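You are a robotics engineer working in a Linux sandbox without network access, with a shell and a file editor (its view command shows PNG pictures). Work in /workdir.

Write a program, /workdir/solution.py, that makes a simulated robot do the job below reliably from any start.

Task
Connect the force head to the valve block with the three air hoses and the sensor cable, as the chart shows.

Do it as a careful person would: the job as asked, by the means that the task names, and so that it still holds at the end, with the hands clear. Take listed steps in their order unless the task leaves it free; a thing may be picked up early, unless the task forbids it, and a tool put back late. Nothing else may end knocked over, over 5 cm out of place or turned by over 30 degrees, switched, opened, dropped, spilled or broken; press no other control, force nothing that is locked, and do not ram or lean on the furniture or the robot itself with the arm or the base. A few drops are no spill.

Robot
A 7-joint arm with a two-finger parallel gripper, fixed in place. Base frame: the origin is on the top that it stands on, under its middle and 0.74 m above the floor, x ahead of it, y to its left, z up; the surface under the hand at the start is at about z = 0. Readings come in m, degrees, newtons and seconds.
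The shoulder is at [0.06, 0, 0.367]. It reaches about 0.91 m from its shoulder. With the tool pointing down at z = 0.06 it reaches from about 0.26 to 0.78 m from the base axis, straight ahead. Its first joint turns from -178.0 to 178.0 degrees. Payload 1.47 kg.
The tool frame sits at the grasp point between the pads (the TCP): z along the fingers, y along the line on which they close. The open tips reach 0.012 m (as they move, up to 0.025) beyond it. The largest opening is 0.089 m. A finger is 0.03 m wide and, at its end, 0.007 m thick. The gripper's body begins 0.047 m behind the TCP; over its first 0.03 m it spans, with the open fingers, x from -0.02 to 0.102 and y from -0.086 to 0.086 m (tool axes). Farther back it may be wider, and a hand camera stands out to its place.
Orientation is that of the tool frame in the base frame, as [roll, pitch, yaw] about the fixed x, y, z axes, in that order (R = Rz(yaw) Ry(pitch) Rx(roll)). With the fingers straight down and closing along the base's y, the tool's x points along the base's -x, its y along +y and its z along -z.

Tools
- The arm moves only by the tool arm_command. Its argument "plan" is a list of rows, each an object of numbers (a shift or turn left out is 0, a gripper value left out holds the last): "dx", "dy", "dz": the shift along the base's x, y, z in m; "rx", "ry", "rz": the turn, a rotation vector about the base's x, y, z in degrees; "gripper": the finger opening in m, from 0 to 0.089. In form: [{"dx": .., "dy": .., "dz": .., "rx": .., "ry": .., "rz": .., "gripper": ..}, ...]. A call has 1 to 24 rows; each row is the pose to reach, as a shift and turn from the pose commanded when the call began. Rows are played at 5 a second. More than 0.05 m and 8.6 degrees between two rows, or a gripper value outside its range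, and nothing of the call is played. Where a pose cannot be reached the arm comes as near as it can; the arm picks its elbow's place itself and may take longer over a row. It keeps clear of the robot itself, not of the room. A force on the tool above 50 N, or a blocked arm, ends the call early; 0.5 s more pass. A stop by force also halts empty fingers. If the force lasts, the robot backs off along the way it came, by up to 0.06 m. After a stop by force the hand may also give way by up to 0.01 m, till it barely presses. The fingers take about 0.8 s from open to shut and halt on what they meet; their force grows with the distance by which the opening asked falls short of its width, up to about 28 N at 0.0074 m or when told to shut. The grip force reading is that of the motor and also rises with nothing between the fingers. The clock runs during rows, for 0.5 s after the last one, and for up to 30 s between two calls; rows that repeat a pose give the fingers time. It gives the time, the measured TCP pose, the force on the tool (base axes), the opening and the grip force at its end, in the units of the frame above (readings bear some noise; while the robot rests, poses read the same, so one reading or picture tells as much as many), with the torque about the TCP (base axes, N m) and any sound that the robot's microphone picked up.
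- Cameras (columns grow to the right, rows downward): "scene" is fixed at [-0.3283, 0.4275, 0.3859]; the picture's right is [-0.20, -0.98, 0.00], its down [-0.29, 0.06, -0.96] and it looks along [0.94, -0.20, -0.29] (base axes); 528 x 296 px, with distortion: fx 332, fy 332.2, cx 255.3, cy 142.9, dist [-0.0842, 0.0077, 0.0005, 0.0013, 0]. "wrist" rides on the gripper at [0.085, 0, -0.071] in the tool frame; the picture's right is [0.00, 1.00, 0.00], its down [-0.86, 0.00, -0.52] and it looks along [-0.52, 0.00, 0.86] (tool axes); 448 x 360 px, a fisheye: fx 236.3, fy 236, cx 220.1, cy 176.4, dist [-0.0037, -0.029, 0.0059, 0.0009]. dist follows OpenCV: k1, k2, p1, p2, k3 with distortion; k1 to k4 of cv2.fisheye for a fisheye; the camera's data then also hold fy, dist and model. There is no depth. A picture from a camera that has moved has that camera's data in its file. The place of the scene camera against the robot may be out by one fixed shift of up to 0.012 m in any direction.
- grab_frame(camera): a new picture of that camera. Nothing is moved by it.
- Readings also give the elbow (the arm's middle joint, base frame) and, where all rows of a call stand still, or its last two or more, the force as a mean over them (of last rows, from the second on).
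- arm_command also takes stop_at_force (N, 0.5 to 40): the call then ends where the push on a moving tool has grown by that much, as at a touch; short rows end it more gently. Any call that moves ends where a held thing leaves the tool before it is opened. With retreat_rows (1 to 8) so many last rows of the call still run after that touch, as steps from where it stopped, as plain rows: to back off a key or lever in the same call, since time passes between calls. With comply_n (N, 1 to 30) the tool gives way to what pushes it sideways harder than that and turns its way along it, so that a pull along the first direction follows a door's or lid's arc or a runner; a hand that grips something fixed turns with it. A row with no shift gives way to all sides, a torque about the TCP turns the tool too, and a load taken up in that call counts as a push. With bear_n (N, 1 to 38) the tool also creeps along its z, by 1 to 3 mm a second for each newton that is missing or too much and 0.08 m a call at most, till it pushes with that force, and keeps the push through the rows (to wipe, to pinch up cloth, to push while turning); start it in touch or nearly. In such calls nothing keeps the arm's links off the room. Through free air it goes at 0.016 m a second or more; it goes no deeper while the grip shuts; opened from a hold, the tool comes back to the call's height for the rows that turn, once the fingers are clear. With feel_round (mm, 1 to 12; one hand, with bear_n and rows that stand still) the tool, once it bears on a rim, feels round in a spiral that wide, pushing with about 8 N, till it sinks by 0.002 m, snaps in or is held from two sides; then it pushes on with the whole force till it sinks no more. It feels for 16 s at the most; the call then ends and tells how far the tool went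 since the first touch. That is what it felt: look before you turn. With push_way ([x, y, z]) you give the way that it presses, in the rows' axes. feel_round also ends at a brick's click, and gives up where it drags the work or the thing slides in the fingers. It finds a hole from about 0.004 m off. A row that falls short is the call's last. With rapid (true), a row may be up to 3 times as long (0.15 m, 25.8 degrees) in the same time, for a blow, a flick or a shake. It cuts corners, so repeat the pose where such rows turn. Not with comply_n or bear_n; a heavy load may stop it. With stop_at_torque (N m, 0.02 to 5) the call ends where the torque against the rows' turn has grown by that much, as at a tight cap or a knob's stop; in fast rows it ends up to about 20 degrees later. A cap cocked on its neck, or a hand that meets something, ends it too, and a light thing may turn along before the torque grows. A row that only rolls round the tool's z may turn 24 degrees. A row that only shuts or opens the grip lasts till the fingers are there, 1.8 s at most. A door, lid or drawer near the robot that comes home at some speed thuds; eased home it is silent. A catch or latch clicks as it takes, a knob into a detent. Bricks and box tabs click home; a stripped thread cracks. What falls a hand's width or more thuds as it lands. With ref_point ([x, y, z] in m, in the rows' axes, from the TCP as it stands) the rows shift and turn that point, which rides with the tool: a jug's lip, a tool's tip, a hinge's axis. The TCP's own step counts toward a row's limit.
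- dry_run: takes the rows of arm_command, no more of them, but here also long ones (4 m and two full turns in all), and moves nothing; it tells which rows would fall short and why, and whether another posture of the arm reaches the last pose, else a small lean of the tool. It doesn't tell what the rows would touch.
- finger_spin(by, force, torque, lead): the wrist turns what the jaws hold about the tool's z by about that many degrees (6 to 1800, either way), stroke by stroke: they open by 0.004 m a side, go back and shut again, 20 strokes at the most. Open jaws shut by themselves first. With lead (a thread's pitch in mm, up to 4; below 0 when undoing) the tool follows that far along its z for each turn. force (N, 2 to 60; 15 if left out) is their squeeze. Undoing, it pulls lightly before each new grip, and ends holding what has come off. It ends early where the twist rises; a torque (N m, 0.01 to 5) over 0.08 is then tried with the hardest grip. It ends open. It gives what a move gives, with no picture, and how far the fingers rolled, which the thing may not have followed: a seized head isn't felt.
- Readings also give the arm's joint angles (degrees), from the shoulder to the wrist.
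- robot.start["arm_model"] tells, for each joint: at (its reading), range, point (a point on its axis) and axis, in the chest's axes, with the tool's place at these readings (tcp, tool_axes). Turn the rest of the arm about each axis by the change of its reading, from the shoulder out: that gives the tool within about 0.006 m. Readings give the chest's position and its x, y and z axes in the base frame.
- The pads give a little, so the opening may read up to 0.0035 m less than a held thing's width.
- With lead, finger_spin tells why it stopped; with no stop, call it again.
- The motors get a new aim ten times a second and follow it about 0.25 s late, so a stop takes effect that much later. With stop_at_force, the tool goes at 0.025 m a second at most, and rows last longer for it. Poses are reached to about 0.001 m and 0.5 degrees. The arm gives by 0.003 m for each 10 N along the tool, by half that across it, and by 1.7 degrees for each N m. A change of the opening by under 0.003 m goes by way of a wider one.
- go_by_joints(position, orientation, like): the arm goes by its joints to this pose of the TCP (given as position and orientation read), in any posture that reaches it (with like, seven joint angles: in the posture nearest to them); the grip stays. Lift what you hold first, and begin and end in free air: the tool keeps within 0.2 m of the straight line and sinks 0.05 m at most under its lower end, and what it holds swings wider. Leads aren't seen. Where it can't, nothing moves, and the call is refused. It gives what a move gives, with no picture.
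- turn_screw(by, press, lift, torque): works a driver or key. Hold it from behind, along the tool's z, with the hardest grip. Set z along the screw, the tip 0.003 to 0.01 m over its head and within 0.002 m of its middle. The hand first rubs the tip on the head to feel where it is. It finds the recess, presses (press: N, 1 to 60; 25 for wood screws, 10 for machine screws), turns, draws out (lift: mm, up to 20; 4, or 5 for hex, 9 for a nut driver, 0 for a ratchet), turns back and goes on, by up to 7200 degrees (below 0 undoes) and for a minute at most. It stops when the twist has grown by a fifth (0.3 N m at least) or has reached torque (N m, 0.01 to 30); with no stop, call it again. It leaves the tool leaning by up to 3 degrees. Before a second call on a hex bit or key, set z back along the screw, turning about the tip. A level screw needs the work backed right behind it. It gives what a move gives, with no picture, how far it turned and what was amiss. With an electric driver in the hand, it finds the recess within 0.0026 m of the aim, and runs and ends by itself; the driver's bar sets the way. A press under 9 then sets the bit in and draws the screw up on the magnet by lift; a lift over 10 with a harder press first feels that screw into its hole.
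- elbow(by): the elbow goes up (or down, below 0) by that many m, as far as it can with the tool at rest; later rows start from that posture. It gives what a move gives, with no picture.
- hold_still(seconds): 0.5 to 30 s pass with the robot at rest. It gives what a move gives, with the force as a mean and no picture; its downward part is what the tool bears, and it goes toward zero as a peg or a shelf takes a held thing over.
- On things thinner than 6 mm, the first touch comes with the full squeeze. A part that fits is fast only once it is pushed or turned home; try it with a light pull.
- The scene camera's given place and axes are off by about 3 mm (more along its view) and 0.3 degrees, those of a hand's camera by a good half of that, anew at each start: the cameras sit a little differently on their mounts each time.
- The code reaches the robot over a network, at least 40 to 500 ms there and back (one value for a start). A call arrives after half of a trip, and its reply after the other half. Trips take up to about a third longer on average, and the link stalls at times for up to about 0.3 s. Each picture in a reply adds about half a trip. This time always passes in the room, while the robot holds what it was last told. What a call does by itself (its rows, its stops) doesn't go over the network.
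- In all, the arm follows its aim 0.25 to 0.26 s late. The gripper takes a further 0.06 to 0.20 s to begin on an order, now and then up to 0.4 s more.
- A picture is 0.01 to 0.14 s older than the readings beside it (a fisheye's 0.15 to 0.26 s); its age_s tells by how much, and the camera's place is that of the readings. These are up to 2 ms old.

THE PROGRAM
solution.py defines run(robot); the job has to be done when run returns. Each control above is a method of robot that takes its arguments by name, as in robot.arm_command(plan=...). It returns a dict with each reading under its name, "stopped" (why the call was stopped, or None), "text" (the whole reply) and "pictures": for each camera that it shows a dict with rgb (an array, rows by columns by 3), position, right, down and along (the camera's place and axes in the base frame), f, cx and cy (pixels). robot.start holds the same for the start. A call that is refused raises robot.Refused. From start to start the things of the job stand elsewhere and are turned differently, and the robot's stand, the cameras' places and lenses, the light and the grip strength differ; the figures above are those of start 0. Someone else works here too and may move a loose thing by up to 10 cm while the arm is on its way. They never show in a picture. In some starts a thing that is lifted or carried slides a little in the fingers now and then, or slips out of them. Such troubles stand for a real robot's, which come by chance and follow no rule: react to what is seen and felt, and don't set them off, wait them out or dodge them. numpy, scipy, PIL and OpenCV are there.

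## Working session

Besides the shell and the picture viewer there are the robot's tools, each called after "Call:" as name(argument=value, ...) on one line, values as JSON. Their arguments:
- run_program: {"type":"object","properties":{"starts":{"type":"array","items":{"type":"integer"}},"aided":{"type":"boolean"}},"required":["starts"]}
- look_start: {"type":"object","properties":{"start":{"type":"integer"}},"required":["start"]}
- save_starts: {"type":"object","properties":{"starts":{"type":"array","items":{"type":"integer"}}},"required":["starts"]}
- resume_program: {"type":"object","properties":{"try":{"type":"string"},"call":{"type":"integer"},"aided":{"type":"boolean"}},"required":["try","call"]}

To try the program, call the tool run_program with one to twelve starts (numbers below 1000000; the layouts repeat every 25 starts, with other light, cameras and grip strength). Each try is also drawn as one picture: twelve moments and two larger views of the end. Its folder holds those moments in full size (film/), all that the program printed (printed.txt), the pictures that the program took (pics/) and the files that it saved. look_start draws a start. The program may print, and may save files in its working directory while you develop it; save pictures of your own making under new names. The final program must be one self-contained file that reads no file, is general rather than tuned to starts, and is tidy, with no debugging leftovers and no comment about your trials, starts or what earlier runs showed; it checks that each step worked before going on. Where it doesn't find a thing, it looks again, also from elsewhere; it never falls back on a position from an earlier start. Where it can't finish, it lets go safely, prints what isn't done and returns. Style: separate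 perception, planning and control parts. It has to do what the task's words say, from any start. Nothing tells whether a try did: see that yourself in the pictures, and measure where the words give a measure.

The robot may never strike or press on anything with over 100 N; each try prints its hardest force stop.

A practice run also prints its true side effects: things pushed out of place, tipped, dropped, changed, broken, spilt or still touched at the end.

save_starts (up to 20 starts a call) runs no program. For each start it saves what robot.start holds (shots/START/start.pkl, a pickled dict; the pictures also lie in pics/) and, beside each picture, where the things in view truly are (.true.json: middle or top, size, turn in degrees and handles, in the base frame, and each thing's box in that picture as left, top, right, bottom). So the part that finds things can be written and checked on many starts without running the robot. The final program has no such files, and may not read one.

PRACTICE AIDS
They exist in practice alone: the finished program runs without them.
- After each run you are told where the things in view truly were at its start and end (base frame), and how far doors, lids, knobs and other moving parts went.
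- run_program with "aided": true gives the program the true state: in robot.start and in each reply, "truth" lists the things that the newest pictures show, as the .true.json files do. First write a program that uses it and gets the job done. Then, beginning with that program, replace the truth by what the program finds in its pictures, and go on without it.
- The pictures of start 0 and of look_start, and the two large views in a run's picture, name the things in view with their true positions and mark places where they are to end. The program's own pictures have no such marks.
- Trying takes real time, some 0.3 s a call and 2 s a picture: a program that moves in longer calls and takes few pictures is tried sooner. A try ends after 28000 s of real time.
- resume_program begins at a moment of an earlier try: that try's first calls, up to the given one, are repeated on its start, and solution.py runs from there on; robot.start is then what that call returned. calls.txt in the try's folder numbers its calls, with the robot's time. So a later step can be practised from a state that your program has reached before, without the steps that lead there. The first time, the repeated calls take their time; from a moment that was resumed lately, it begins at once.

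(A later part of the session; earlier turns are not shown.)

Call:
run_program(starts=[800,801,802,803,804,805,806,807,808,809,810,814])

```text
start 800: the program ran to its end; ended at 532 s after 246 calls; force stops 0; side effects: none; picture: runs/051_start800/film.png
truly, at the start (base frame, m): red air hose middle [0.57, 0.325, 0.004]; red coupling middle [0.828, 0.304, 0.007], turned 82.0 degrees; red coupling middle [0.313, 0.345, 0.007], turned 81.0 degrees; blue air hose middle [0.453, 0.208, 0.005]; blue coupling middle [0.705, 0.161, 0.007], turned 84.0 degrees; blue coupling middle [0.206, 0.279, 0.007], turned 75.0 degrees; yellow sensor cable middle [0.565, 0.246, 0.004]; yellow connector middle [0.823, 0.248, 0.007], turned 88.0 degrees; yellow connector middle [0.307, 0.239, 0.008], turned -176.0 degrees; black air hose middle [0.421, 0.212, 0.004]; black coupling middle [0.677, 0.227, 0.007], turned 84.0 degrees; black coupling middle [0.164, 0.195, 0.007], turned 84.0 degrees
truly, at the end (base frame, m): red air hose middle [0.475, 0.242, 0.029]; red coupling middle [0.589, 0.117, 0.055], turned 135.0 degrees; red coupling middle [0.361, 0.117, 0.055], turned 69.0 degrees; blue air hose middle [0.495, 0.215, 0.032]; blue coupling middle [0.673, 0.117, 0.055], turned 179.0 degrees; blue coupling middle [0.319, 0.117, 0.055], turned 90.0 degrees; yellow sensor cable middle [0.472, 0.25, 0.035]; yellow connector middle [0.547, 0.117, 0.056], turned 120.0 degrees; yellow connector middle [0.403, 0.118, 0.055], turned -124.0 degrees; black air hose middle [0.453, 0.217, 0.033]; black coupling middle [0.63, 0.117, 0.055], turned -179.0 degrees; black coupling middle [0.277, 0.117, 0.055], turned 99.0 degrees
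Done: all four leads are connected as the chart shows.

start 801: the program ran to its end; ended at 514 s after 232 calls; force stops 0; side effects: none; picture: runs/051_start801/film.png
truly, at the start (base frame, m): red air hose middle [0.466, 0.37, 0.004]; red coupling middle [0.724, 0.383, 0.007], turned 89.0 degrees; red coupling middle [0.208, 0.358, 0.007], turned 88.0 degrees; blue air hose middle [0.447, 0.301, 0.004]; blue coupling middle [0.705, 0.308, 0.007], turned 88.0 degrees; blue coupling middle [0.189, 0.293, 0.007], turned 87.0 degrees; yellow sensor cable middle [0.558, 0.234, 0.003]; yellow connector middle [0.815, 0.216, 0.007], turned 84.0 degrees; yellow connector middle [0.301, 0.252, 0.007], turned 84.0 degrees; black air hose middle [0.412, 0.183, 0.004]; black coupling middle [0.668, 0.213, 0.007], turned 92.0 degrees; black coupling middle [0.156, 0.153, 0.007], turned 92.0 degrees
truly, at the end (base frame, m): red air hose middle [0.475, 0.243, 0.032]; red coupling middle [0.589, 0.117, 0.055], turned 11.0 degrees; red coupling middle [0.361, 0.117, 0.055], turned 42.0 degrees; blue air hose middle [0.496, 0.218, 0.044]; blue coupling middle [0.673, 0.117, 0.055], turned 66.0 degrees; blue coupling middle [0.319, 0.117, 0.055], turned 95.0 degrees; yellow sensor cable middle [0.484, 0.248, 0.028]; yellow connector middle [0.547, 0.117, 0.055], turned 165.0 degrees; yellow connector middle [0.403, 0.117, 0.055], turned -135.0 degrees; black air hose middle [0.452, 0.217, 0.033]; black coupling middle [0.63, 0.117, 0.055], turned 180.0 degrees; black coupling middle [0.277, 0.117, 0.055], turned 109.0 degrees
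Done: all four leads are connected as the chart shows.

start 802: the program ran to its end; ended at 528 s after 247 calls; force stops 0; side effects: none; picture: runs/051_start802/film.png
truly, at the start (base frame, m): red air hose middle [0.556, 0.331, 0.004]; red coupling middle [0.813, 0.306, 0.007], turned 82.0 degrees; red coupling middle [0.299, 0.352, 0.007], turned 88.0 degrees; blue air hose middle [0.535, 0.322, 0.005]; blue coupling middle [0.791, 0.353, 0.007], turned 104.0 degrees; blue coupling middle [0.279, 0.299, 0.007], turned 83.0 degrees; yellow sensor cable middle [0.406, 0.247, 0.003]; yellow connector middle [0.664, 0.242, 0.007], turned 87.0 degrees; yellow connector middle [0.148, 0.254, 0.007], turned 87.0 degrees; black air hose middle [0.499, 0.191, 0.004]; black coupling middle [0.753, 0.235, 0.007], turned 95.0 degrees; black coupling middle [0.245, 0.147, 0.007], turned 95.0 degrees
truly, at the end (base frame, m): red air hose middle [0.477, 0.243, 0.033]; red coupling middle [0.589, 0.117, 0.055], turned -177.0 degrees; red coupling middle [0.361, 0.117, 0.055], turned 88.0 degrees; blue air hose middle [0.497, 0.218, 0.038]; blue coupling middle [0.673, 0.117, 0.055], turned -26.0 degrees; blue coupling middle [0.319, 0.117, 0.055], turned 58.0 degrees; yellow sensor cable middle [0.471, 0.249, 0.031]; yellow connector middle [0.547, 0.117, 0.055], turned -180.0 degrees; yellow connector middle [0.403, 0.117, 0.055], turned 95.0 degrees; black air hose middle [0.453, 0.214, 0.033]; black coupling middle [0.63, 0.117, 0.055], turned 2.0 degrees; black coupling middle [0.277, 0.117, 0.055], turned -1.0 degrees
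Done: all four leads are connected as the chart shows.

start 803: the program ran to its end; ended at 716 s after 340 calls; force stops 0; side effects: none; picture: runs/051_start803/film.png
truly, at the start (base frame, m): red air hose middle [0.41, 0.352, 0.005]; red coupling middle [0.668, 0.355, 0.008], turned 178.0 degrees; red coupling middle [0.152, 0.342, 0.007], turned 87.0 degrees; blue air hose middle [0.516, 0.338, 0.004]; blue coupling middle [0.771, 0.379, 0.007], turned 95.0 degrees; blue coupling middle [0.262, 0.296, 0.007], turned 94.0 degrees; yellow sensor cable middle [0.595, 0.202, 0.003]; yellow connector middle [0.85, 0.239, 0.007], turned 96.0 degrees; yellow connector middle [0.339, 0.166, 0.007], turned 97.0 degrees; black air hose middle [0.564, 0.272, 0.004]; black coupling middle [0.816, 0.325, 0.007], turned 98.0 degrees; black coupling middle [0.311, 0.219, 0.007], turned 98.0 degrees
truly, at the end (base frame, m): red air hose middle [0.474, 0.242, 0.029]; red coupling middle [0.589, 0.117, 0.055], turned -27.0 degrees; red coupling middle [0.361, 0.117, 0.055], turned 37.0 degrees; blue air hose middle [0.496, 0.218, 0.042]; blue coupling middle [0.673, 0.117, 0.055], turned 175.0 degrees; blue coupling middle [0.319, 0.117, 0.055], turned 44.0 degrees; yellow sensor cable middle [0.481, 0.249, 0.029]; yellow connector middle [0.546, 0.117, 0.055], turned -180.0 degrees; yellow connector middle [0.403, 0.118, 0.055], turned 120.0 degrees; black air hose middle [0.453, 0.217, 0.034]; black coupling middle [0.631, 0.117, 0.055], turned -106.0 degrees; black coupling middle [0.277, 0.117, 0.055], turned 39.0 degrees
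Trouble with the yellow lead's plug on the far block: a move was stopped: stopped in row 7: the held thing left the tool; the commanded pose is now the measured one.
Trouble with the red lead's plug on the far block: the plug sits badly in the fingers.
Done: all four leads are connected as the chart shows.

start 804: the program ran to its end; ended at 581 s after 262 calls; force stops 0; side effects: none; picture: runs/051_start804/film.png
truly, at the start (base frame, m): red air hose middle [0.415, 0.362, 0.004]; red coupling middle [0.672, 0.353, 0.007], turned 84.0 degrees; red coupling middle [0.157, 0.371, 0.007], turned 84.0 degrees; blue air hose middle [0.567, 0.208, 0.005]; blue coupling middle [0.822, 0.244, 0.007], turned 96.0 degrees; blue coupling middle [0.313, 0.161, 0.008], turned -168.0 degrees; yellow sensor cable middle [0.385, 0.191, 0.003]; yellow connector middle [0.637, 0.135, 0.007], turned 77.0 degrees; yellow connector middle [0.134, 0.247, 0.007], turned 81.0 degrees; black air hose middle [0.489, 0.233, 0.004]; black coupling middle [0.746, 0.255, 0.007], turned 88.0 degrees; black coupling middle [0.232, 0.207, 0.008], turned -173.0 degrees
truly, at the end (base frame, m): red air hose middle [0.488, 0.243, 0.038]; red coupling middle [0.589, 0.117, 0.055], turned 45.0 degrees; red coupling middle [0.361, 0.117, 0.055], turned 60.0 degrees; blue air hose middle [0.487, 0.218, 0.035]; blue coupling middle [0.672, 0.118, 0.055], turned -175.0 degrees; blue coupling middle [0.319, 0.117, 0.055], turned 134.0 degrees; yellow sensor cable middle [0.488, 0.233, 0.03]; yellow connector middle [0.547, 0.117, 0.055], turned 180.0 degrees; yellow connector middle [0.403, 0.117, 0.055], turned -141.0 degrees; black air hose middle [0.457, 0.218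, 0.034]; black coupling middle [0.631, 0.117, 0.055], turned -179.0 degrees; black coupling middle [0.278, 0.117, 0.055], turned 178.0 degrees
Done: all four leads are connected as the chart shows.

start 805: the program ran to its end; ended at 674 s after 273 calls; force stops 0; side effects: none; picture: runs/051_start805/film.png
truly, at the start (base frame, m): red air hose middle [0.381, 0.225, 0.004]; red coupling middle [0.639, 0.233, 0.007], turned 90.0 degrees; red coupling middle [0.123, 0.223, 0.007], turned 84.0 degrees; blue air hose middle [0.562, 0.321, 0.004]; blue coupling middle [0.82, 0.323, 0.007], turned 87.0 degrees; blue coupling middle [0.304, 0.318, 0.007], turned 86.0 degrees; yellow sensor cable middle [0.509, 0.148, 0.003]; yellow connector middle [0.767, 0.134, 0.007], turned 85.0 degrees; yellow connector middle [0.251, 0.162, 0.007], turned 85.0 degrees; black air hose middle [0.592, 0.204, 0.004]; black coupling middle [0.847, 0.236, 0.007], turned 89.0 degrees; black coupling middle [0.336, 0.171, 0.007], turned 90.0 degrees
truly, at the end (base frame, m): red air hose middle [0.474, 0.242, 0.028]; red coupling middle [0.589, 0.117, 0.055], turned 36.0 degrees; red coupling middle [0.361, 0.117, 0.055], turned 62.0 degrees; blue air hose middle [0.497, 0.219, 0.043]; blue coupling middle [0.673, 0.117, 0.055], turned 136.0 degrees; blue coupling middle [0.319, 0.117, 0.055], turned 105.0 degrees; yellow sensor cable middle [0.496, 0.242, 0.028]; yellow connector middle [0.547, 0.117, 0.055], turned 10.0 degrees; yellow connector middle [0.403, 0.117, 0.055], turned 1.0 degrees; black air hose middle [0.453, 0.216, 0.038]; black coupling middle [0.63, 0.117, 0.055], turned 2.0 degrees; black coupling middle [0.277, 0.117, 0.055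], turned -1.0 degrees
Done: all four leads are connected as the chart shows.

start 806: the program ran to its end; ended at 610 s after 282 calls; force stops 0; side effects: none; picture: runs/051_start806/film.png
truly, at the start (base frame, m): red air hose middle [0.441, 0.364, 0.004]; red coupling middle [0.698, 0.345, 0.007], turned 82.0 degrees; red coupling middle [0.184, 0.384, 0.007], turned 81.0 degrees; blue air hose middle [0.465, 0.287, 0.004]; blue coupling middle [0.722, 0.304, 0.007], turned 90.0 degrees; blue coupling middle [0.207, 0.268, 0.007], turned 89.0 degrees; yellow sensor cable middle [0.469, 0.145, 0.003]; yellow connector middle [0.726, 0.129, 0.007], turned 85.0 degrees; yellow connector middle [0.211, 0.162, 0.007], turned 85.0 degrees; black air hose middle [0.566, 0.241, 0.004]; black coupling middle [0.821, 0.281, 0.007], turned 95.0 degrees; black coupling middle [0.311, 0.202, 0.007], turned 94.0 degrees
truly, at the end (base frame, m): red air hose middle [0.474, 0.243, 0.031]; red coupling middle [0.589, 0.117, 0.055], turned -1.0 degrees; red coupling middle [0.361, 0.117, 0.055], turned 101.0 degrees; blue air hose middle [0.495, 0.219, 0.042]; blue coupling middle [0.672, 0.118, 0.055], turned 169.0 degrees; blue coupling middle [0.319, 0.117, 0.055], turned 49.0 degrees; yellow sensor cable middle [0.479, 0.248, 0.027]; yellow connector middle [0.547, 0.117, 0.055], turned -180.0 degrees; yellow connector middle [0.403, 0.117, 0.055], turned -179.0 degrees; black air hose middle [0.452, 0.219, 0.044]; black coupling middle [0.63, 0.118, 0.055], turned 179.0 degrees; black coupling middle [0.277, 0.117, 0.055], turned 76.0 degrees
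Done: all four leads are connected as the chart shows.

start 807: the program ran to its end; ended at 766 s after 303 calls; force stops 0; side effects: none; picture: runs/051_start807/film.png
truly, at the start (base frame, m): red air hose middle [0.547, 0.315, 0.004]; red coupling middle [0.804, 0.286, 0.007], turned 80.0 degrees; red coupling middle [0.291, 0.345, 0.007], turned 79.0 degrees; blue air hose middle [0.541, 0.2, 0.005]; blue coupling middle [0.287, 0.158, 0.008], turned -167.0 degrees; yellow sensor cable middle [0.384, 0.197, 0.003]; yellow connector middle [0.635, 0.153, 0.007], turned 94.0 degrees; yellow connector middle [0.133, 0.247, 0.007], turned 83.0 degrees; black air hose middle [0.458, 0.243, 0.004]; black coupling middle [0.715, 0.23, 0.007], turned 83.0 degrees; black coupling middle [0.201, 0.264, 0.007], turned 79.0 degrees
truly, at the end (base frame, m): red air hose middle [0.474, 0.244, 0.036]; red coupling middle [0.588, 0.117, 0.055], turned 172.0 degrees; red coupling middle [0.361, 0.117, 0.055], turned 114.0 degrees; blue air hose middle [0.495, 0.219, 0.039]; blue coupling middle [0.672, 0.118, 0.055], turned -178.0 degrees; blue coupling middle [0.319, 0.117, 0.055], turned 179.0 degrees; yellow sensor cable middle [0.479, 0.249, 0.028]; yellow connector middle [0.547, 0.117, 0.055], turned 138.0 degrees; yellow connector middle [0.403, 0.117, 0.055], turned 59.0 degrees; black air hose middle [0.453, 0.217, 0.033]; black coupling middle [0.63, 0.118, 0.055], turned 175.0 degrees; black coupling middle [0.277, 0.117, 0.055], turned 132.0 degrees
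Done: all four leads are connected as the chart shows.

start 808: the program ran to its end; ended at 640 s after 292 calls; force stops 0; side effects: none; picture: runs/051_start808/film.png
truly, at the start (base frame, m): red air hose middle [0.365, 0.435, 0.004]; red coupling middle [0.571, 0.59, 0.007], turned 123.0 degrees; red coupling middle [0.159, 0.28, 0.007], turned 123.0 degrees; blue air hose middle [0.399, 0.383, 0.004]; blue coupling middle [0.613, 0.527, 0.008], turned 42.0 degrees; blue coupling middle [0.187, 0.236, 0.007], turned 115.0 degrees; yellow sensor cable middle [0.415, 0.263, 0.003]; yellow connector middle [0.552, 0.481, 0.013], turned 106.0 degrees; yellow connector middle [0.28, 0.043, 0.007], turned 146.0 degrees; black air hose middle [0.45, 0.296, 0.005]; black coupling middle [0.635, 0.476, 0.007], turned 124.0 degrees; black coupling middle [0.267, 0.115, 0.007], turned 140.0 degrees
truly, at the end (base frame, m): red air hose middle [0.368, 0.283, 0.028]; red coupling middle [0.546, 0.287, 0.055], turned -69.0 degrees; red coupling middle [0.384, 0.126, 0.055], turned 101.0 degrees; blue air hose middle [0.412, 0.292, 0.032]; blue coupling middle [0.605, 0.347, 0.055], turned -45.0 degrees; blue coupling middle [0.355, 0.097, 0.055], turned 104.0 degrees; yellow sensor cable middle [0.382, 0.303, 0.05]; yellow connector middle [0.516, 0.257, 0.055], turned 46.0 degrees; yellow connector middle [0.414, 0.156, 0.055], turned 45.0 degrees; black air hose middle [0.382, 0.261, 0.028]; black coupling middle [0.575, 0.317, 0.055], turned -119.0 degrees; black coupling middle [0.325, 0.067, 0.054], turned 89.0 degrees
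Trouble with the blue lead's plug on the near block: a move was stopped: stopped in row 10: the held thing left the tool; the commanded pose is now the measured one.
Done: all four leads are connected as the chart shows.

start 809: the program ran to its end; ended at 507 s after 246 calls; force stops 0; side effects: none; picture: runs/051_start809/film.png
truly, at the start (base frame, m): red air hose middle [0.544, 0.314, 0.004]; red coupling middle [0.801, 0.295, 0.007], turned 82.0 degrees; red coupling middle [0.288, 0.346, 0.007], turned 76.0 degrees; blue air hose middle [0.474, 0.328, 0.005]; blue coupling middle [0.731, 0.339, 0.007], turned 81.0 degrees; blue coupling middle [0.216, 0.312, 0.007], turned 82.0 degrees; yellow sensor cable middle [0.577, 0.189, 0.003]; yellow connector middle [0.831, 0.233, 0.007], turned 98.0 degrees; yellow connector middle [0.323, 0.146, 0.007], turned 98.0 degrees; black air hose middle [0.419, 0.2, 0.004]; black coupling middle [0.677, 0.217, 0.007], turned 89.0 degrees; black coupling middle [0.162, 0.183, 0.007], turned 89.0 degrees
truly, at the end (base frame, m): red air hose middle [0.477, 0.244, 0.035]; red coupling middle [0.589, 0.117, 0.055], turned 37.0 degrees; red coupling middle [0.361, 0.117, 0.055], turned 78.0 degrees; blue air hose middle [0.494, 0.219, 0.043]; blue coupling middle [0.673, 0.117, 0.055], turned -53.0 degrees; blue coupling middle [0.319, 0.117, 0.055], turned 111.0 degrees; yellow sensor cable middle [0.481, 0.248, 0.028]; yellow connector middle [0.547, 0.117, 0.055], turned 180.0 degrees; yellow connector middle [0.403, 0.117, 0.055], turned 39.0 degrees; black air hose middle [0.453, 0.217, 0.033]; black coupling middle [0.63, 0.118, 0.055], turned 127.0 degrees; black coupling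 middle [0.277, 0.118, 0.054], turned 84.0 degrees
Done: all four leads are connected as the chart shows.

start 810: the program ran to its end; ended at 673 s after 307 calls; force stops 0; side effects: none; picture: runs/051_start810/film.png
truly, at the start (base frame, m): red air hose middle [0.557, 0.308, 0.004]; red coupling middle [0.815, 0.325, 0.007], turned 90.0 degrees; red coupling middle [0.3, 0.292, 0.007], turned 89.0 degrees; blue air hose middle [0.382, 0.239, 0.004]; blue coupling middle [0.639, 0.228, 0.008], turned 174.0 degrees; blue coupling middle [0.124, 0.239, 0.007], turned 85.0 degrees; yellow sensor cable middle [0.552, 0.228, 0.003]; yellow connector middle [0.804, 0.284, 0.007], turned 97.0 degrees; yellow connector middle [0.3, 0.174, 0.007], turned 95.0 degrees; black air hose middle [0.415, 0.131, 0.004]; black coupling middle [0.672, 0.152, 0.007], turned 90.0 degrees; black coupling middle [0.157, 0.11, 0.007], turned 90.0 degrees
truly, at the end (base frame, m): red air hose middle [0.477, 0.242, 0.032]; red coupling middle [0.589, 0.117, 0.055], turned 177.0 degrees; red coupling middle [0.361, 0.117, 0.055], turned 88.0 degrees; blue air hose middle [0.493, 0.217, 0.034]; blue coupling middle [0.672, 0.117, 0.055], turned -180.0 degrees; blue coupling middle [0.319, 0.117, 0.055], turned 117.0 degrees; yellow sensor cable middle [0.475, 0.247, 0.027]; yellow connector middle [0.547, 0.117, 0.055], turned 180.0 degrees; yellow connector middle [0.403, 0.117, 0.055], turned -152.0 degrees; black air hose middle [0.454, 0.219, 0.04]; black coupling middle [0.63, 0.117, 0.055], turned -179.0 degrees; black coupling middle [0.277, 0.117, 0.055], turned 179.0 degrees
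Trouble with the black lead's plug on the near block: the lead slipped out.
Done: all four leads are connected as the chart shows.

start 814: the program ran to its end; ended at 764 s after 332 calls; force stops 0; side effects: none; picture: runs/051_start814/film.png
truly, at the start (base frame, m): red air hose middle [0.398, 0.332, 0.004]; red coupling middle [0.654, 0.37, 0.007], turned 95.0 degrees; red coupling middle [0.143, 0.294, 0.007], turned 94.0 degrees; blue air hose middle [0.353, 0.191, 0.005]; blue coupling middle [0.606, 0.142, 0.008], turned 164.0 degrees; blue coupling middle [0.097, 0.229, 0.007], turned 72.0 degrees; yellow sensor cable middle [0.563, 0.166, 0.003]; yellow connector middle [0.821, 0.182, 0.007], turned 94.0 degrees; yellow connector middle [0.306, 0.147, 0.007], turned 94.0 degrees; black air hose middle [0.556, 0.282, 0.004]; black coupling middle [0.814, 0.277, 0.007], turned 85.0 degrees; black coupling middle [0.298, 0.286, 0.007], turned 85.0 degrees
truly, at the end (base frame, m): red air hose middle [0.477, 0.242, 0.028]; red coupling middle [0.589, 0.117, 0.054], turned -149.0 degrees; red coupling middle [0.361, 0.117, 0.055], turned 14.0 degrees; blue air hose middle [0.494, 0.216, 0.043]; blue coupling middle [0.672, 0.117, 0.055], turned 2.0 degrees; blue coupling middle [0.319, 0.117, 0.055], turned -1.0 degrees; yellow sensor cable middle [0.463, 0.247, 0.028]; yellow connector middle [0.547, 0.117, 0.055], turned 180.0 degrees; yellow connector middle [0.403, 0.118, 0.055], turned 180.0 degrees; black air hose middle [0.455, 0.216, 0.041]; black coupling middle [0.63, 0.117, 0.055], turned -86.0 degrees; black coupling middle [0.277, 0.117, 0.055], turned 116.0 degrees
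Trouble with the blue lead's plug on the far block: the fingers came down on something.
Trouble with the blue lead's plug on the far block: the fingers came down on something.
Done: all four leads are connected as the chart shows.
```

Call:
run_program(starts=[811,812,813,815,816,817,818,819,820,821,822,823])

```text
start 811: the program ran to its end; ended at 728 s after 323 calls; force stops 0; side effects: none; picture: runs/052_start811/film.png
truly, at the start (base frame, m): red air hose middle [0.457, 0.361, 0.005]; red coupling middle [0.626, 0.556, 0.007], turned 132.0 degrees; red coupling middle [0.277, 0.178, 0.007], turned -21.0 degrees; blue air hose middle [0.42, 0.363, 0.004]; blue coupling middle [0.639, 0.499, 0.007], turned 121.0 degrees; blue coupling middle [0.207, 0.219, 0.007], turned 127.0 degrees; yellow sensor cable middle [0.546, 0.305, 0.003]; yellow connector middle [0.729, 0.488, 0.007], turned 133.0 degrees; yellow connector middle [0.364, 0.124, 0.007], turned 133.0 degrees; black air hose middle [0.41, 0.266, 0.006]; black coupling middle [0.54, 0.487, 0.009], turned -115.0 degrees; black coupling middle [0.256, 0.059, 0.007], turned 137.0 degrees
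truly, at the end (base frame, m): red air hose middle [0.377, 0.296, 0.03]; red coupling middle [0.546, 0.287, 0.055], turned -135.0 degrees; red coupling middle [0.385, 0.126, 0.055], turned -136.0 degrees; blue air hose middle [0.411, 0.292, 0.034]; blue coupling middle [0.605, 0.346, 0.055], turned -130.0 degrees; blue coupling middle [0.355, 0.097, 0.055], turned 84.0 degrees; yellow sensor cable middle [0.37, 0.297, 0.03]; yellow connector middle [0.516, 0.258, 0.055], turned -131.0 degrees; yellow connector middle [0.414, 0.156, 0.055], turned 48.0 degrees; black air hose middle [0.38, 0.261, 0.03]; black coupling middle [0.575, 0.317, 0.055], turned -131.0 degrees; black coupling middle [0.325, 0.067, 0.055], turned 168.0 degrees
Trouble with the black lead's plug on the near block: the fingers came down on something.
Done: all four leads are connected as the chart shows.

start 812: the program ran to its end; ended at 572 s after 259 calls; force stops 0; side effects: none; picture: runs/052_start812/film.png
truly, at the start (base frame, m): red air hose middle [0.364, 0.275, 0.005]; red coupling middle [0.617, 0.223, 0.007], turned -101.0 degrees; red coupling middle [0.113, 0.334, 0.007], turned 78.0 degrees; blue air hose middle [0.398, 0.294, 0.004]; blue coupling middle [0.653, 0.317, 0.007], turned 83.0 degrees; blue coupling middle [0.144, 0.248, 0.007], turned 91.0 degrees; yellow sensor cable middle [0.526, 0.154, 0.003]; yellow connector middle [0.784, 0.169, 0.007], turned 91.0 degrees; yellow connector middle [0.269, 0.14, 0.007], turned 91.0 degrees; black air hose middle [0.509, 0.265, 0.006]; black coupling middle [0.763, 0.307, 0.007], turned 22.0 degrees; black coupling middle [0.258, 0.206, 0.007], turned 105.0 degrees
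truly, at the end (base frame, m): red air hose middle [0.474, 0.242, 0.029]; red coupling middle [0.589, 0.117, 0.055], turned -180.0 degrees; red coupling middle [0.361, 0.117, 0.055], turned 180.0 degrees; blue air hose middle [0.496, 0.217, 0.042]; blue coupling middle [0.672, 0.117, 0.055], turned 3.0 degrees; blue coupling middle [0.319, 0.117, 0.055], turned 0.0 degrees; yellow sensor cable middle [0.475, 0.249, 0.033]; yellow connector middle [0.547, 0.117, 0.055], turned 180.0 degrees; yellow connector middle [0.403, 0.117, 0.055], turned -180.0 degrees; black air hose middle [0.454, 0.216, 0.033]; black coupling middle [0.63, 0.117, 0.055], turned -33.0 degrees; black coupling middle [0.277, 0.117, 0.055], turned 53.0 degrees
Done: all four leads are connected as the chart shows.

start 813: the program ran to its end; ended at 673 s after 303 calls; force stops 0; side effects: none; picture: runs/052_start813/film.png
truly, at the start (base frame, m): red air hose middle [0.404, 0.287, 0.006]; red coupling middle [0.655, 0.345, 0.007], turned 84.0 degrees; red coupling middle [0.16, 0.206, 0.008], turned -159.0 degrees; blue air hose middle [0.395, 0.278, 0.005]; blue coupling middle [0.624, 0.371, 0.008], turned -55.0 degrees; blue coupling middle [0.146, 0.292, 0.007], turned 74.0 degrees; yellow sensor cable middle [0.581, 0.151, 0.003]; yellow connector middle [0.837, 0.119, 0.007], turned 86.0 degrees; yellow connector middle [0.326, 0.181, 0.007], turned 88.0 degrees; black air hose middle [0.492, 0.154, 0.005]; black coupling middle [0.746, 0.191, 0.007], turned 114.0 degrees; black coupling middle [0.235, 0.161, 0.007], turned 76.0 degrees
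truly, at the end (base frame, m): red air hose middle [0.474, 0.243, 0.036]; red coupling middle [0.589, 0.117, 0.055], turned 1.0 degrees; red coupling middle [0.361, 0.117, 0.055], turned 1.0 degrees; blue air hose middle [0.496, 0.219, 0.039]; blue coupling middle [0.673, 0.117, 0.055], turned -179.0 degrees; blue coupling middle [0.319, 0.117, 0.055], turned 179.0 degrees; yellow sensor cable middle [0.474, 0.248, 0.026]; yellow connector middle [0.547, 0.117, 0.055], turned 180.0 degrees; yellow connector middle [0.403, 0.117, 0.055], turned 164.0 degrees; black air hose middle [0.453, 0.216, 0.032]; black coupling middle [0.63, 0.117, 0.055], turned 177.0 degrees; black coupling middle [0.277, 0.117, 0.055], turned 132.0 degrees
Trouble with the red lead's plug on the near block: the fingers came down on something.
Done: all four leads are connected as the chart shows.

start 815: the program ran to its end; ended at 785 s after 306 calls; force stops 0; side effects: none; picture: runs/052_start815/film.png
truly, at the start (base frame, m): red air hose middle [0.404, 0.309, 0.004]; red coupling middle [0.654, 0.37, 0.007], turned 102.0 degrees; red coupling middle [0.153, 0.248, 0.007], turned 101.0 degrees; blue air hose middle [0.556, 0.263, 0.007]; blue coupling middle [0.806, 0.311, 0.007], turned 79.0 degrees; blue coupling middle [0.32, 0.162, 0.008], turned -151.0 degrees; yellow sensor cable middle [0.58, 0.265, 0.003]; yellow connector middle [0.836, 0.251, 0.007], turned 87.0 degrees; yellow connector middle [0.325, 0.248, 0.007], turned 103.0 degrees; black air hose middle [0.567, 0.219, 0.004]; black coupling middle [0.825, 0.223, 0.007], turned 88.0 degrees; black coupling middle [0.31, 0.23, 0.007], turned 80.0 degrees
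truly, at the end (base frame, m): red air hose middle [0.475, 0.243, 0.034]; red coupling middle [0.589, 0.117, 0.055], turned 1.0 degrees; red coupling middle [0.361, 0.118, 0.055], turned 0.0 degrees; blue air hose middle [0.496, 0.217, 0.033]; blue coupling middle [0.673, 0.117, 0.055], turned -179.0 degrees; blue coupling middle [0.319, 0.117, 0.055], turned 178.0 degrees; yellow sensor cable middle [0.473, 0.249, 0.029]; yellow connector middle [0.547, 0.117, 0.055], turned 173.0 degrees; yellow connector middle [0.403, 0.117, 0.055], turned -31.0 degrees; black air hose middle [0.454, 0.218, 0.036]; black coupling middle [0.63, 0.117, 0.055], turned 179.0 degrees; black coupling middle [0.277, 0.117, 0.055], turned 68.0 degrees
Trouble with the red lead's plug on the near block: a move was stopped: stopped in row 10: the held thing left the tool; the commanded pose is now the measured one.
Done: all four leads are connected as the chart shows.

start 816: the program ran to its end; ended at 525 s after 231 calls; force stops 0; side effects: none; picture: runs/052_start816/film.png
truly, at the start (base frame, m): red air hose middle [0.389, 0.326, 0.004]; red coupling middle [0.647, 0.332, 0.007], turned 88.0 degrees; red coupling middle [0.131, 0.32, 0.007], turned 87.0 degrees; blue air hose middle [0.519, 0.278, 0.004]; blue coupling middle [0.776, 0.251, 0.007], turned 81.0 degrees; blue coupling middle [0.262, 0.303, 0.007], turned 79.0 degrees; yellow sensor cable middle [0.547, 0.168, 0.003]; yellow connector middle [0.805, 0.173, 0.007], turned 89.0 degrees; yellow connector middle [0.289, 0.164, 0.007], turned 89.0 degrees; black air hose middle [0.492, 0.212, 0.004]; black coupling middle [0.75, 0.205, 0.007], turned 84.0 degrees; black coupling middle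 [0.234, 0.221, 0.007], turned 84.0 degrees
truly, at the end (base frame, m): red air hose middle [0.475, 0.243, 0.031]; red coupling middle [0.589, 0.118, 0.055], turned 177.0 degrees; red coupling middle [0.361, 0.117, 0.055], turned 56.0 degrees; blue air hose middle [0.497, 0.218, 0.044]; blue coupling middle [0.673, 0.117, 0.055], turned 8.0 degrees; blue coupling middle [0.319, 0.117, 0.055], turned 50.0 degrees; yellow sensor cable middle [0.478, 0.247, 0.027]; yellow connector middle [0.547, 0.117, 0.055], turned 1.0 degrees; yellow connector middle [0.403, 0.117, 0.055], turned 1.0 degrees; black air hose middle [0.454, 0.216, 0.033]; black coupling middle [0.631, 0.117, 0.055], turned 174.0 degrees; black coupling middle [0.277, 0.117, 0.055], turned 74.0 degrees
Done: all four leads are connected as the chart shows.

start 817: the program ran to its end; ended at 665 s after 274 calls; force stops 0; side effects: none; picture: runs/052_start817/film.png
truly, at the start (base frame, m): red air hose middle [0.387, 0.227, 0.004]; red coupling middle [0.645, 0.227, 0.007], turned 88.0 degrees; red coupling middle [0.129, 0.225, 0.007], turned 89.0 degrees; blue air hose middle [0.552, 0.297, 0.004]; blue coupling middle [0.297, 0.271, 0.007], turned 82.0 degrees; yellow sensor cable middle [0.575, 0.183, 0.003]; yellow connector middle [0.32, 0.147, 0.007], turned 98.0 degrees; black air hose middle [0.488, 0.199, 0.005]; black coupling middle [0.237, 0.156, 0.007], turned 105.0 degrees
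truly, at the end (base frame, m): red air hose middle [0.476, 0.243, 0.034]; red coupling middle [0.589, 0.117, 0.055], turned 180.0 degrees; red coupling middle [0.361, 0.117, 0.055], turned 142.0 degrees; blue air hose middle [0.496, 0.218, 0.042]; blue coupling middle [0.673, 0.117, 0.055], turned -27.0 degrees; blue coupling middle [0.319, 0.117, 0.055], turned 118.0 degrees; yellow sensor cable middle [0.491, 0.243, 0.026]; yellow connector middle [0.547, 0.117, 0.055], turned 179.0 degrees; yellow connector middle [0.403, 0.117, 0.055], turned -178.0 degrees; black air hose middle [0.453, 0.216, 0.038]; black coupling middle [0.63, 0.117, 0.055], turned 2.0 degrees; black coupling middle [0.277, 0.117, 0.055], turned -1.0 degrees
Done: all four leads are connected as the chart shows.

start 818: the program ran to its end; ended at 894 s after 379 calls; force stops 0; side effects: none; picture: runs/052_start818/film.png
truly, at the start (base frame, m): red air hose middle [0.4, 0.282, 0.005]; red coupling middle [0.654, 0.24, 0.008], turned 171.0 degrees; red coupling middle [0.144, 0.318, 0.007], turned 77.0 degrees; blue air hose middle [0.441, 0.333, 0.004]; blue coupling middle [0.698, 0.308, 0.007], turned 81.0 degrees; blue coupling middle [0.184, 0.357, 0.007], turned 80.0 degrees; yellow sensor cable middle [0.581, 0.238, 0.006]; yellow connector middle [0.821, 0.251, 0.007], turned 81.0 degrees; yellow connector middle [0.443, 0.082, 0.012], turned -7.0 degrees; black air hose middle [0.427, 0.185, 0.004]; black coupling middle [0.681, 0.143, 0.007], turned 73.0 degrees; black coupling middle [0.172, 0.229, 0.007], turned 74.0 degrees
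truly, at the end (base frame, m): red air hose middle [0.473, 0.241, 0.032]; red coupling middle [0.589, 0.117, 0.055], turned 0.0 degrees; red coupling middle [0.361, 0.117, 0.055], turned 0.0 degrees; blue air hose middle [0.495, 0.217, 0.036]; blue coupling middle [0.672, 0.117, 0.055], turned -175.0 degrees; blue coupling middle [0.319, 0.117, 0.055], turned 55.0 degrees; yellow sensor cable middle [0.477, 0.246, 0.03]; yellow connector middle [0.547, 0.117, 0.055], turned 0.0 degrees; yellow connector middle [0.403, 0.118, 0.055], turned 28.0 degrees; black air hose middle [0.454, 0.216, 0.031]; black coupling middle [0.63, 0.118, 0.055], turned -179.0 degrees; black coupling middle [0.277, 0.117, 0.055], turned 86.0 degrees
Trouble with the red lead's plug on the near block: a move was stopped: stopped in row 10: the held thing left the tool; the commanded pose is now the measured one.
Trouble with the yellow lead's plug on the near block: the fingers came down on something.
Trouble with the red lead's plug on the near block: the fingers came down on something.
Done: all four leads are connected as the chart shows.

start 819: the program ran to its end; ended at 774 s after 305 calls; force stops 0; side effects: none; picture: runs/052_start819/film.png
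truly, at the start (base frame, m): red air hose middle [0.4, 0.324, 0.004]; red coupling middle [0.654, 0.283, 0.007], turned 62.0 degrees; red coupling middle [0.145, 0.366, 0.007], turned 76.0 degrees; blue air hose middle [0.386, 0.275, 0.005]; blue coupling middle [0.639, 0.316, 0.008], turned -164.0 degrees; blue coupling middle [0.128, 0.268, 0.007], turned 75.0 degrees; yellow sensor cable middle [0.559, 0.236, 0.003]; yellow connector middle [0.809, 0.301, 0.007], turned 98.0 degrees; yellow connector middle [0.309, 0.177, 0.007], turned 99.0 degrees; black air hose middle [0.516, 0.243, 0.005]; black coupling middle [0.773, 0.242, 0.007], turned 93.0 degrees; black coupling middle [0.258, 0.236, 0.007], turned 85.0 degrees
truly, at the end (base frame, m): red air hose middle [0.473, 0.243, 0.034]; red coupling middle [0.589, 0.117, 0.055], turned -179.0 degrees; red coupling middle [0.361, 0.117, 0.055], turned 98.0 degrees; blue air hose middle [0.496, 0.218, 0.035]; blue coupling middle [0.673, 0.117, 0.055], turned -179.0 degrees; blue coupling middle [0.319, 0.117, 0.055], turned 178.0 degrees; yellow sensor cable middle [0.481, 0.248, 0.03]; yellow connector middle [0.547, 0.117, 0.055], turned 180.0 degrees; yellow connector middle [0.403, 0.117, 0.055], turned 67.0 degrees; black air hose middle [0.453, 0.218, 0.037]; black coupling middle [0.63, 0.118, 0.055], turned -178.0 degrees; black coupling middle [0.277, 0.117, 0.055], turned 112.0 degrees
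Trouble with the black lead's plug on the near block: a move was stopped: stopped in row 7: the held thing left the tool; the commanded pose is now the measured one.
Done: all four leads are connected as the chart shows.

start 820: the program ran to its end; ended at 698 s after 302 calls; force stops 0; side effects: none; picture: runs/052_start820/film.png
truly, at the start (base frame, m): red air hose middle [0.384, 0.244, 0.004]; red coupling middle [0.642, 0.246, 0.007], turned 84.0 degrees; red coupling middle [0.126, 0.245, 0.007], turned 83.0 degrees; blue air hose middle [0.455, 0.31, 0.004]; blue coupling middle [0.711, 0.283, 0.007], turned 81.0 degrees; blue coupling middle [0.198, 0.336, 0.007], turned 79.0 degrees; yellow sensor cable middle [0.555, 0.225, 0.003]; yellow connector middle [0.813, 0.227, 0.007], turned 87.0 degrees; yellow connector middle [0.297, 0.218, 0.007], turned 89.0 degrees; black air hose middle [0.564, 0.173, 0.004]; black coupling middle [0.822, 0.184, 0.007], turned 88.0 degrees; black coupling middle [0.306, 0.162, 0.007], turned 88.0 degrees
truly, at the end (base frame, m): red air hose middle [0.474, 0.243, 0.032]; red coupling middle [0.589, 0.117, 0.055], turned 174.0 degrees; red coupling middle [0.361, 0.117, 0.055], turned 44.0 degrees; blue air hose middle [0.497, 0.219, 0.044]; blue coupling middle [0.673, 0.117, 0.055], turned 8.0 degrees; blue coupling middle [0.319, 0.117, 0.055], turned 126.0 degrees; yellow sensor cable middle [0.486, 0.246, 0.027]; yellow connector middle [0.547, 0.117, 0.055], turned 129.0 degrees; yellow connector middle [0.403, 0.117, 0.055], turned -165.0 degrees; black air hose middle [0.455, 0.217, 0.032]; black coupling middle [0.631, 0.117, 0.055], turned -179.0 degrees; black coupling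 middle [0.277, 0.117, 0.055], turned 179.0 degrees
Trouble with the black lead's plug on the near block: the lead slipped out.
Trouble with the yellow lead's plug on the near block: the lead slipped out.
Done: all four leads are connected as the chart shows.

start 821: the program ran to its end; ended at 826 s after 346 calls; force stops 0; side effects: none; picture: runs/052_start821/film.png
truly, at the start (base frame, m): red air hose middle [0.47, 0.361, 0.004]; red coupling middle [0.212, 0.367, 0.007], turned 84.0 degrees; blue air hose middle [0.565, 0.295, 0.004]; blue coupling middle [0.822, 0.281, 0.007], turned 84.0 degrees; blue coupling middle [0.307, 0.307, 0.007], turned 82.0 degrees; yellow sensor cable middle [0.546, 0.161, 0.003]; yellow connector middle [0.803, 0.172, 0.007], turned 89.0 degrees; yellow connector middle [0.288, 0.155, 0.007], turned 91.0 degrees; black air hose middle [0.463, 0.19, 0.005]; black coupling middle [0.716, 0.141, 0.008], turned 165.0 degrees; black coupling middle [0.207, 0.228, 0.007], turned 75.0 degrees
truly, at the end (base frame, m): red air hose middle [0.5, 0.236, 0.03]; red coupling middle [0.589, 0.117, 0.055], turned -163.0 degrees; red coupling middle [0.361, 0.117, 0.055], turned 29.0 degrees; blue air hose middle [0.499, 0.221, 0.041]; blue coupling middle [0.672, 0.117, 0.055], turned 71.0 degrees; blue coupling middle [0.32, 0.117, 0.055], turned 102.0 degrees; yellow sensor cable middle [0.516, 0.213, 0.043]; yellow connector middle [0.547, 0.117, 0.055], turned 0.0 degrees; yellow connector middle [0.403, 0.117, 0.055], turned 1.0 degrees; black air hose middle [0.456, 0.215, 0.029]; black coupling middle [0.63, 0.117, 0.055], turned -178.0 degrees; black coupling middle [0.277, 0.117, 0.055],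 turned 169.0 degrees
Trouble with the yellow lead's plug on the far block: the lead caught on something.
Trouble with the yellow lead's plug on the far block: the lead caught on something.
Trouble with the yellow lead's plug on the far block: the lead caught on something.
Done: all four leads are connected as the chart shows.

start 822: the program ran to its end; ended at 516 s after 248 calls; force stops 0; side effects: none; picture: runs/052_start822/film.png
truly, at the start (base frame, m): red air hose middle [0.448, 0.357, 0.004]; red coupling middle [0.705, 0.371, 0.007], turned 88.0 degrees; red coupling middle [0.19, 0.342, 0.007], turned 88.0 degrees; blue air hose middle [0.522, 0.311, 0.004]; blue coupling middle [0.779, 0.289, 0.007], turned 80.0 degrees; blue coupling middle [0.265, 0.329, 0.007], turned 82.0 degrees; yellow sensor cable middle [0.513, 0.199, 0.003]; yellow connector middle [0.763, 0.145, 0.007], turned 85.0 degrees; yellow connector middle [0.262, 0.254, 0.007], turned 86.0 degrees; black air hose middle [0.551, 0.205, 0.005]; black coupling middle [0.808, 0.215, 0.007], turned 74.0 degrees; black coupling middle [0.294, 0.194, 0.007], turned 81.0 degrees
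truly, at the end (base frame, m): red air hose middle [0.496, 0.233, 0.03]; red coupling middle [0.589, 0.117, 0.055], turned -169.0 degrees; red coupling middle [0.361, 0.117, 0.055], turned 127.0 degrees; blue air hose middle [0.493, 0.219, 0.033]; blue coupling middle [0.672, 0.117, 0.055], turned -6.0 degrees; blue coupling middle [0.32, 0.117, 0.055], turned 57.0 degrees; yellow sensor cable middle [0.488, 0.243, 0.029]; yellow connector middle [0.547, 0.118, 0.055], turned 179.0 degrees; yellow connector middle [0.403, 0.117, 0.055], turned 18.0 degrees; black air hose middle [0.454, 0.217, 0.037]; black coupling middle [0.63, 0.118, 0.055], turned 169.0 degrees; black coupling middle [0.277, 0.117, 0.055], turned 104.0 degrees
Done: all four leads are connected as the chart shows.

start 823: the program ran to its end; ended at 5 s after 2 calls; force stops 0; side effects: none; picture: runs/052_start823/film.png
truly, at the start (base frame, m): red air hose middle [0.403, 0.367, 0.004]; red coupling middle [0.661, 0.365, 0.007], turned 86.0 degrees; red coupling middle [0.145, 0.368, 0.007], turned 85.0 degrees; blue air hose middle [0.547, 0.218, 0.004]; blue coupling middle [0.303, 0.299, 0.007], turned 63.0 degrees; yellow sensor cable middle [0.47, 0.204, 0.003]; yellow connector middle [0.723, 0.154, 0.007], turned 76.0 degrees; yellow connector middle [0.217, 0.255, 0.007], turned 78.0 degrees; black air hose middle [0.581, 0.274, 0.005]; black coupling middle [0.83, 0.301, 0.007], turned 76.0 degrees; black coupling middle [0.368, 0.147, 0.008], turned -132.0 degrees
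truly, at the end (base frame, m): red air hose middle [0.403, 0.367, 0.004]; red coupling middle [0.661, 0.365, 0.007], turned 86.0 degrees; red coupling middle [0.145, 0.368, 0.007], turned 85.0 degrees; blue air hose middle [0.547, 0.218, 0.004]; blue coupling middle [0.798, 0.169, 0.007], turned 83.0 degrees; blue coupling middle [0.303, 0.299, 0.007], turned 63.0 degrees; yellow sensor cable middle [0.47, 0.204, 0.003]; yellow connector middle [0.723, 0.154, 0.007], turned 76.0 degrees; yellow connector middle [0.217, 0.255, 0.007], turned 78.0 degrees; black air hose middle [0.581, 0.274, 0.005]; black coupling middle [0.83, 0.301, 0.007], turned 76.0 degrees; black coupling middle [0.368, 0.147, 0.008], turned -132.0 degrees
Stopped: it found no way there; nothing moved.
Not done: no lead is connected.
```

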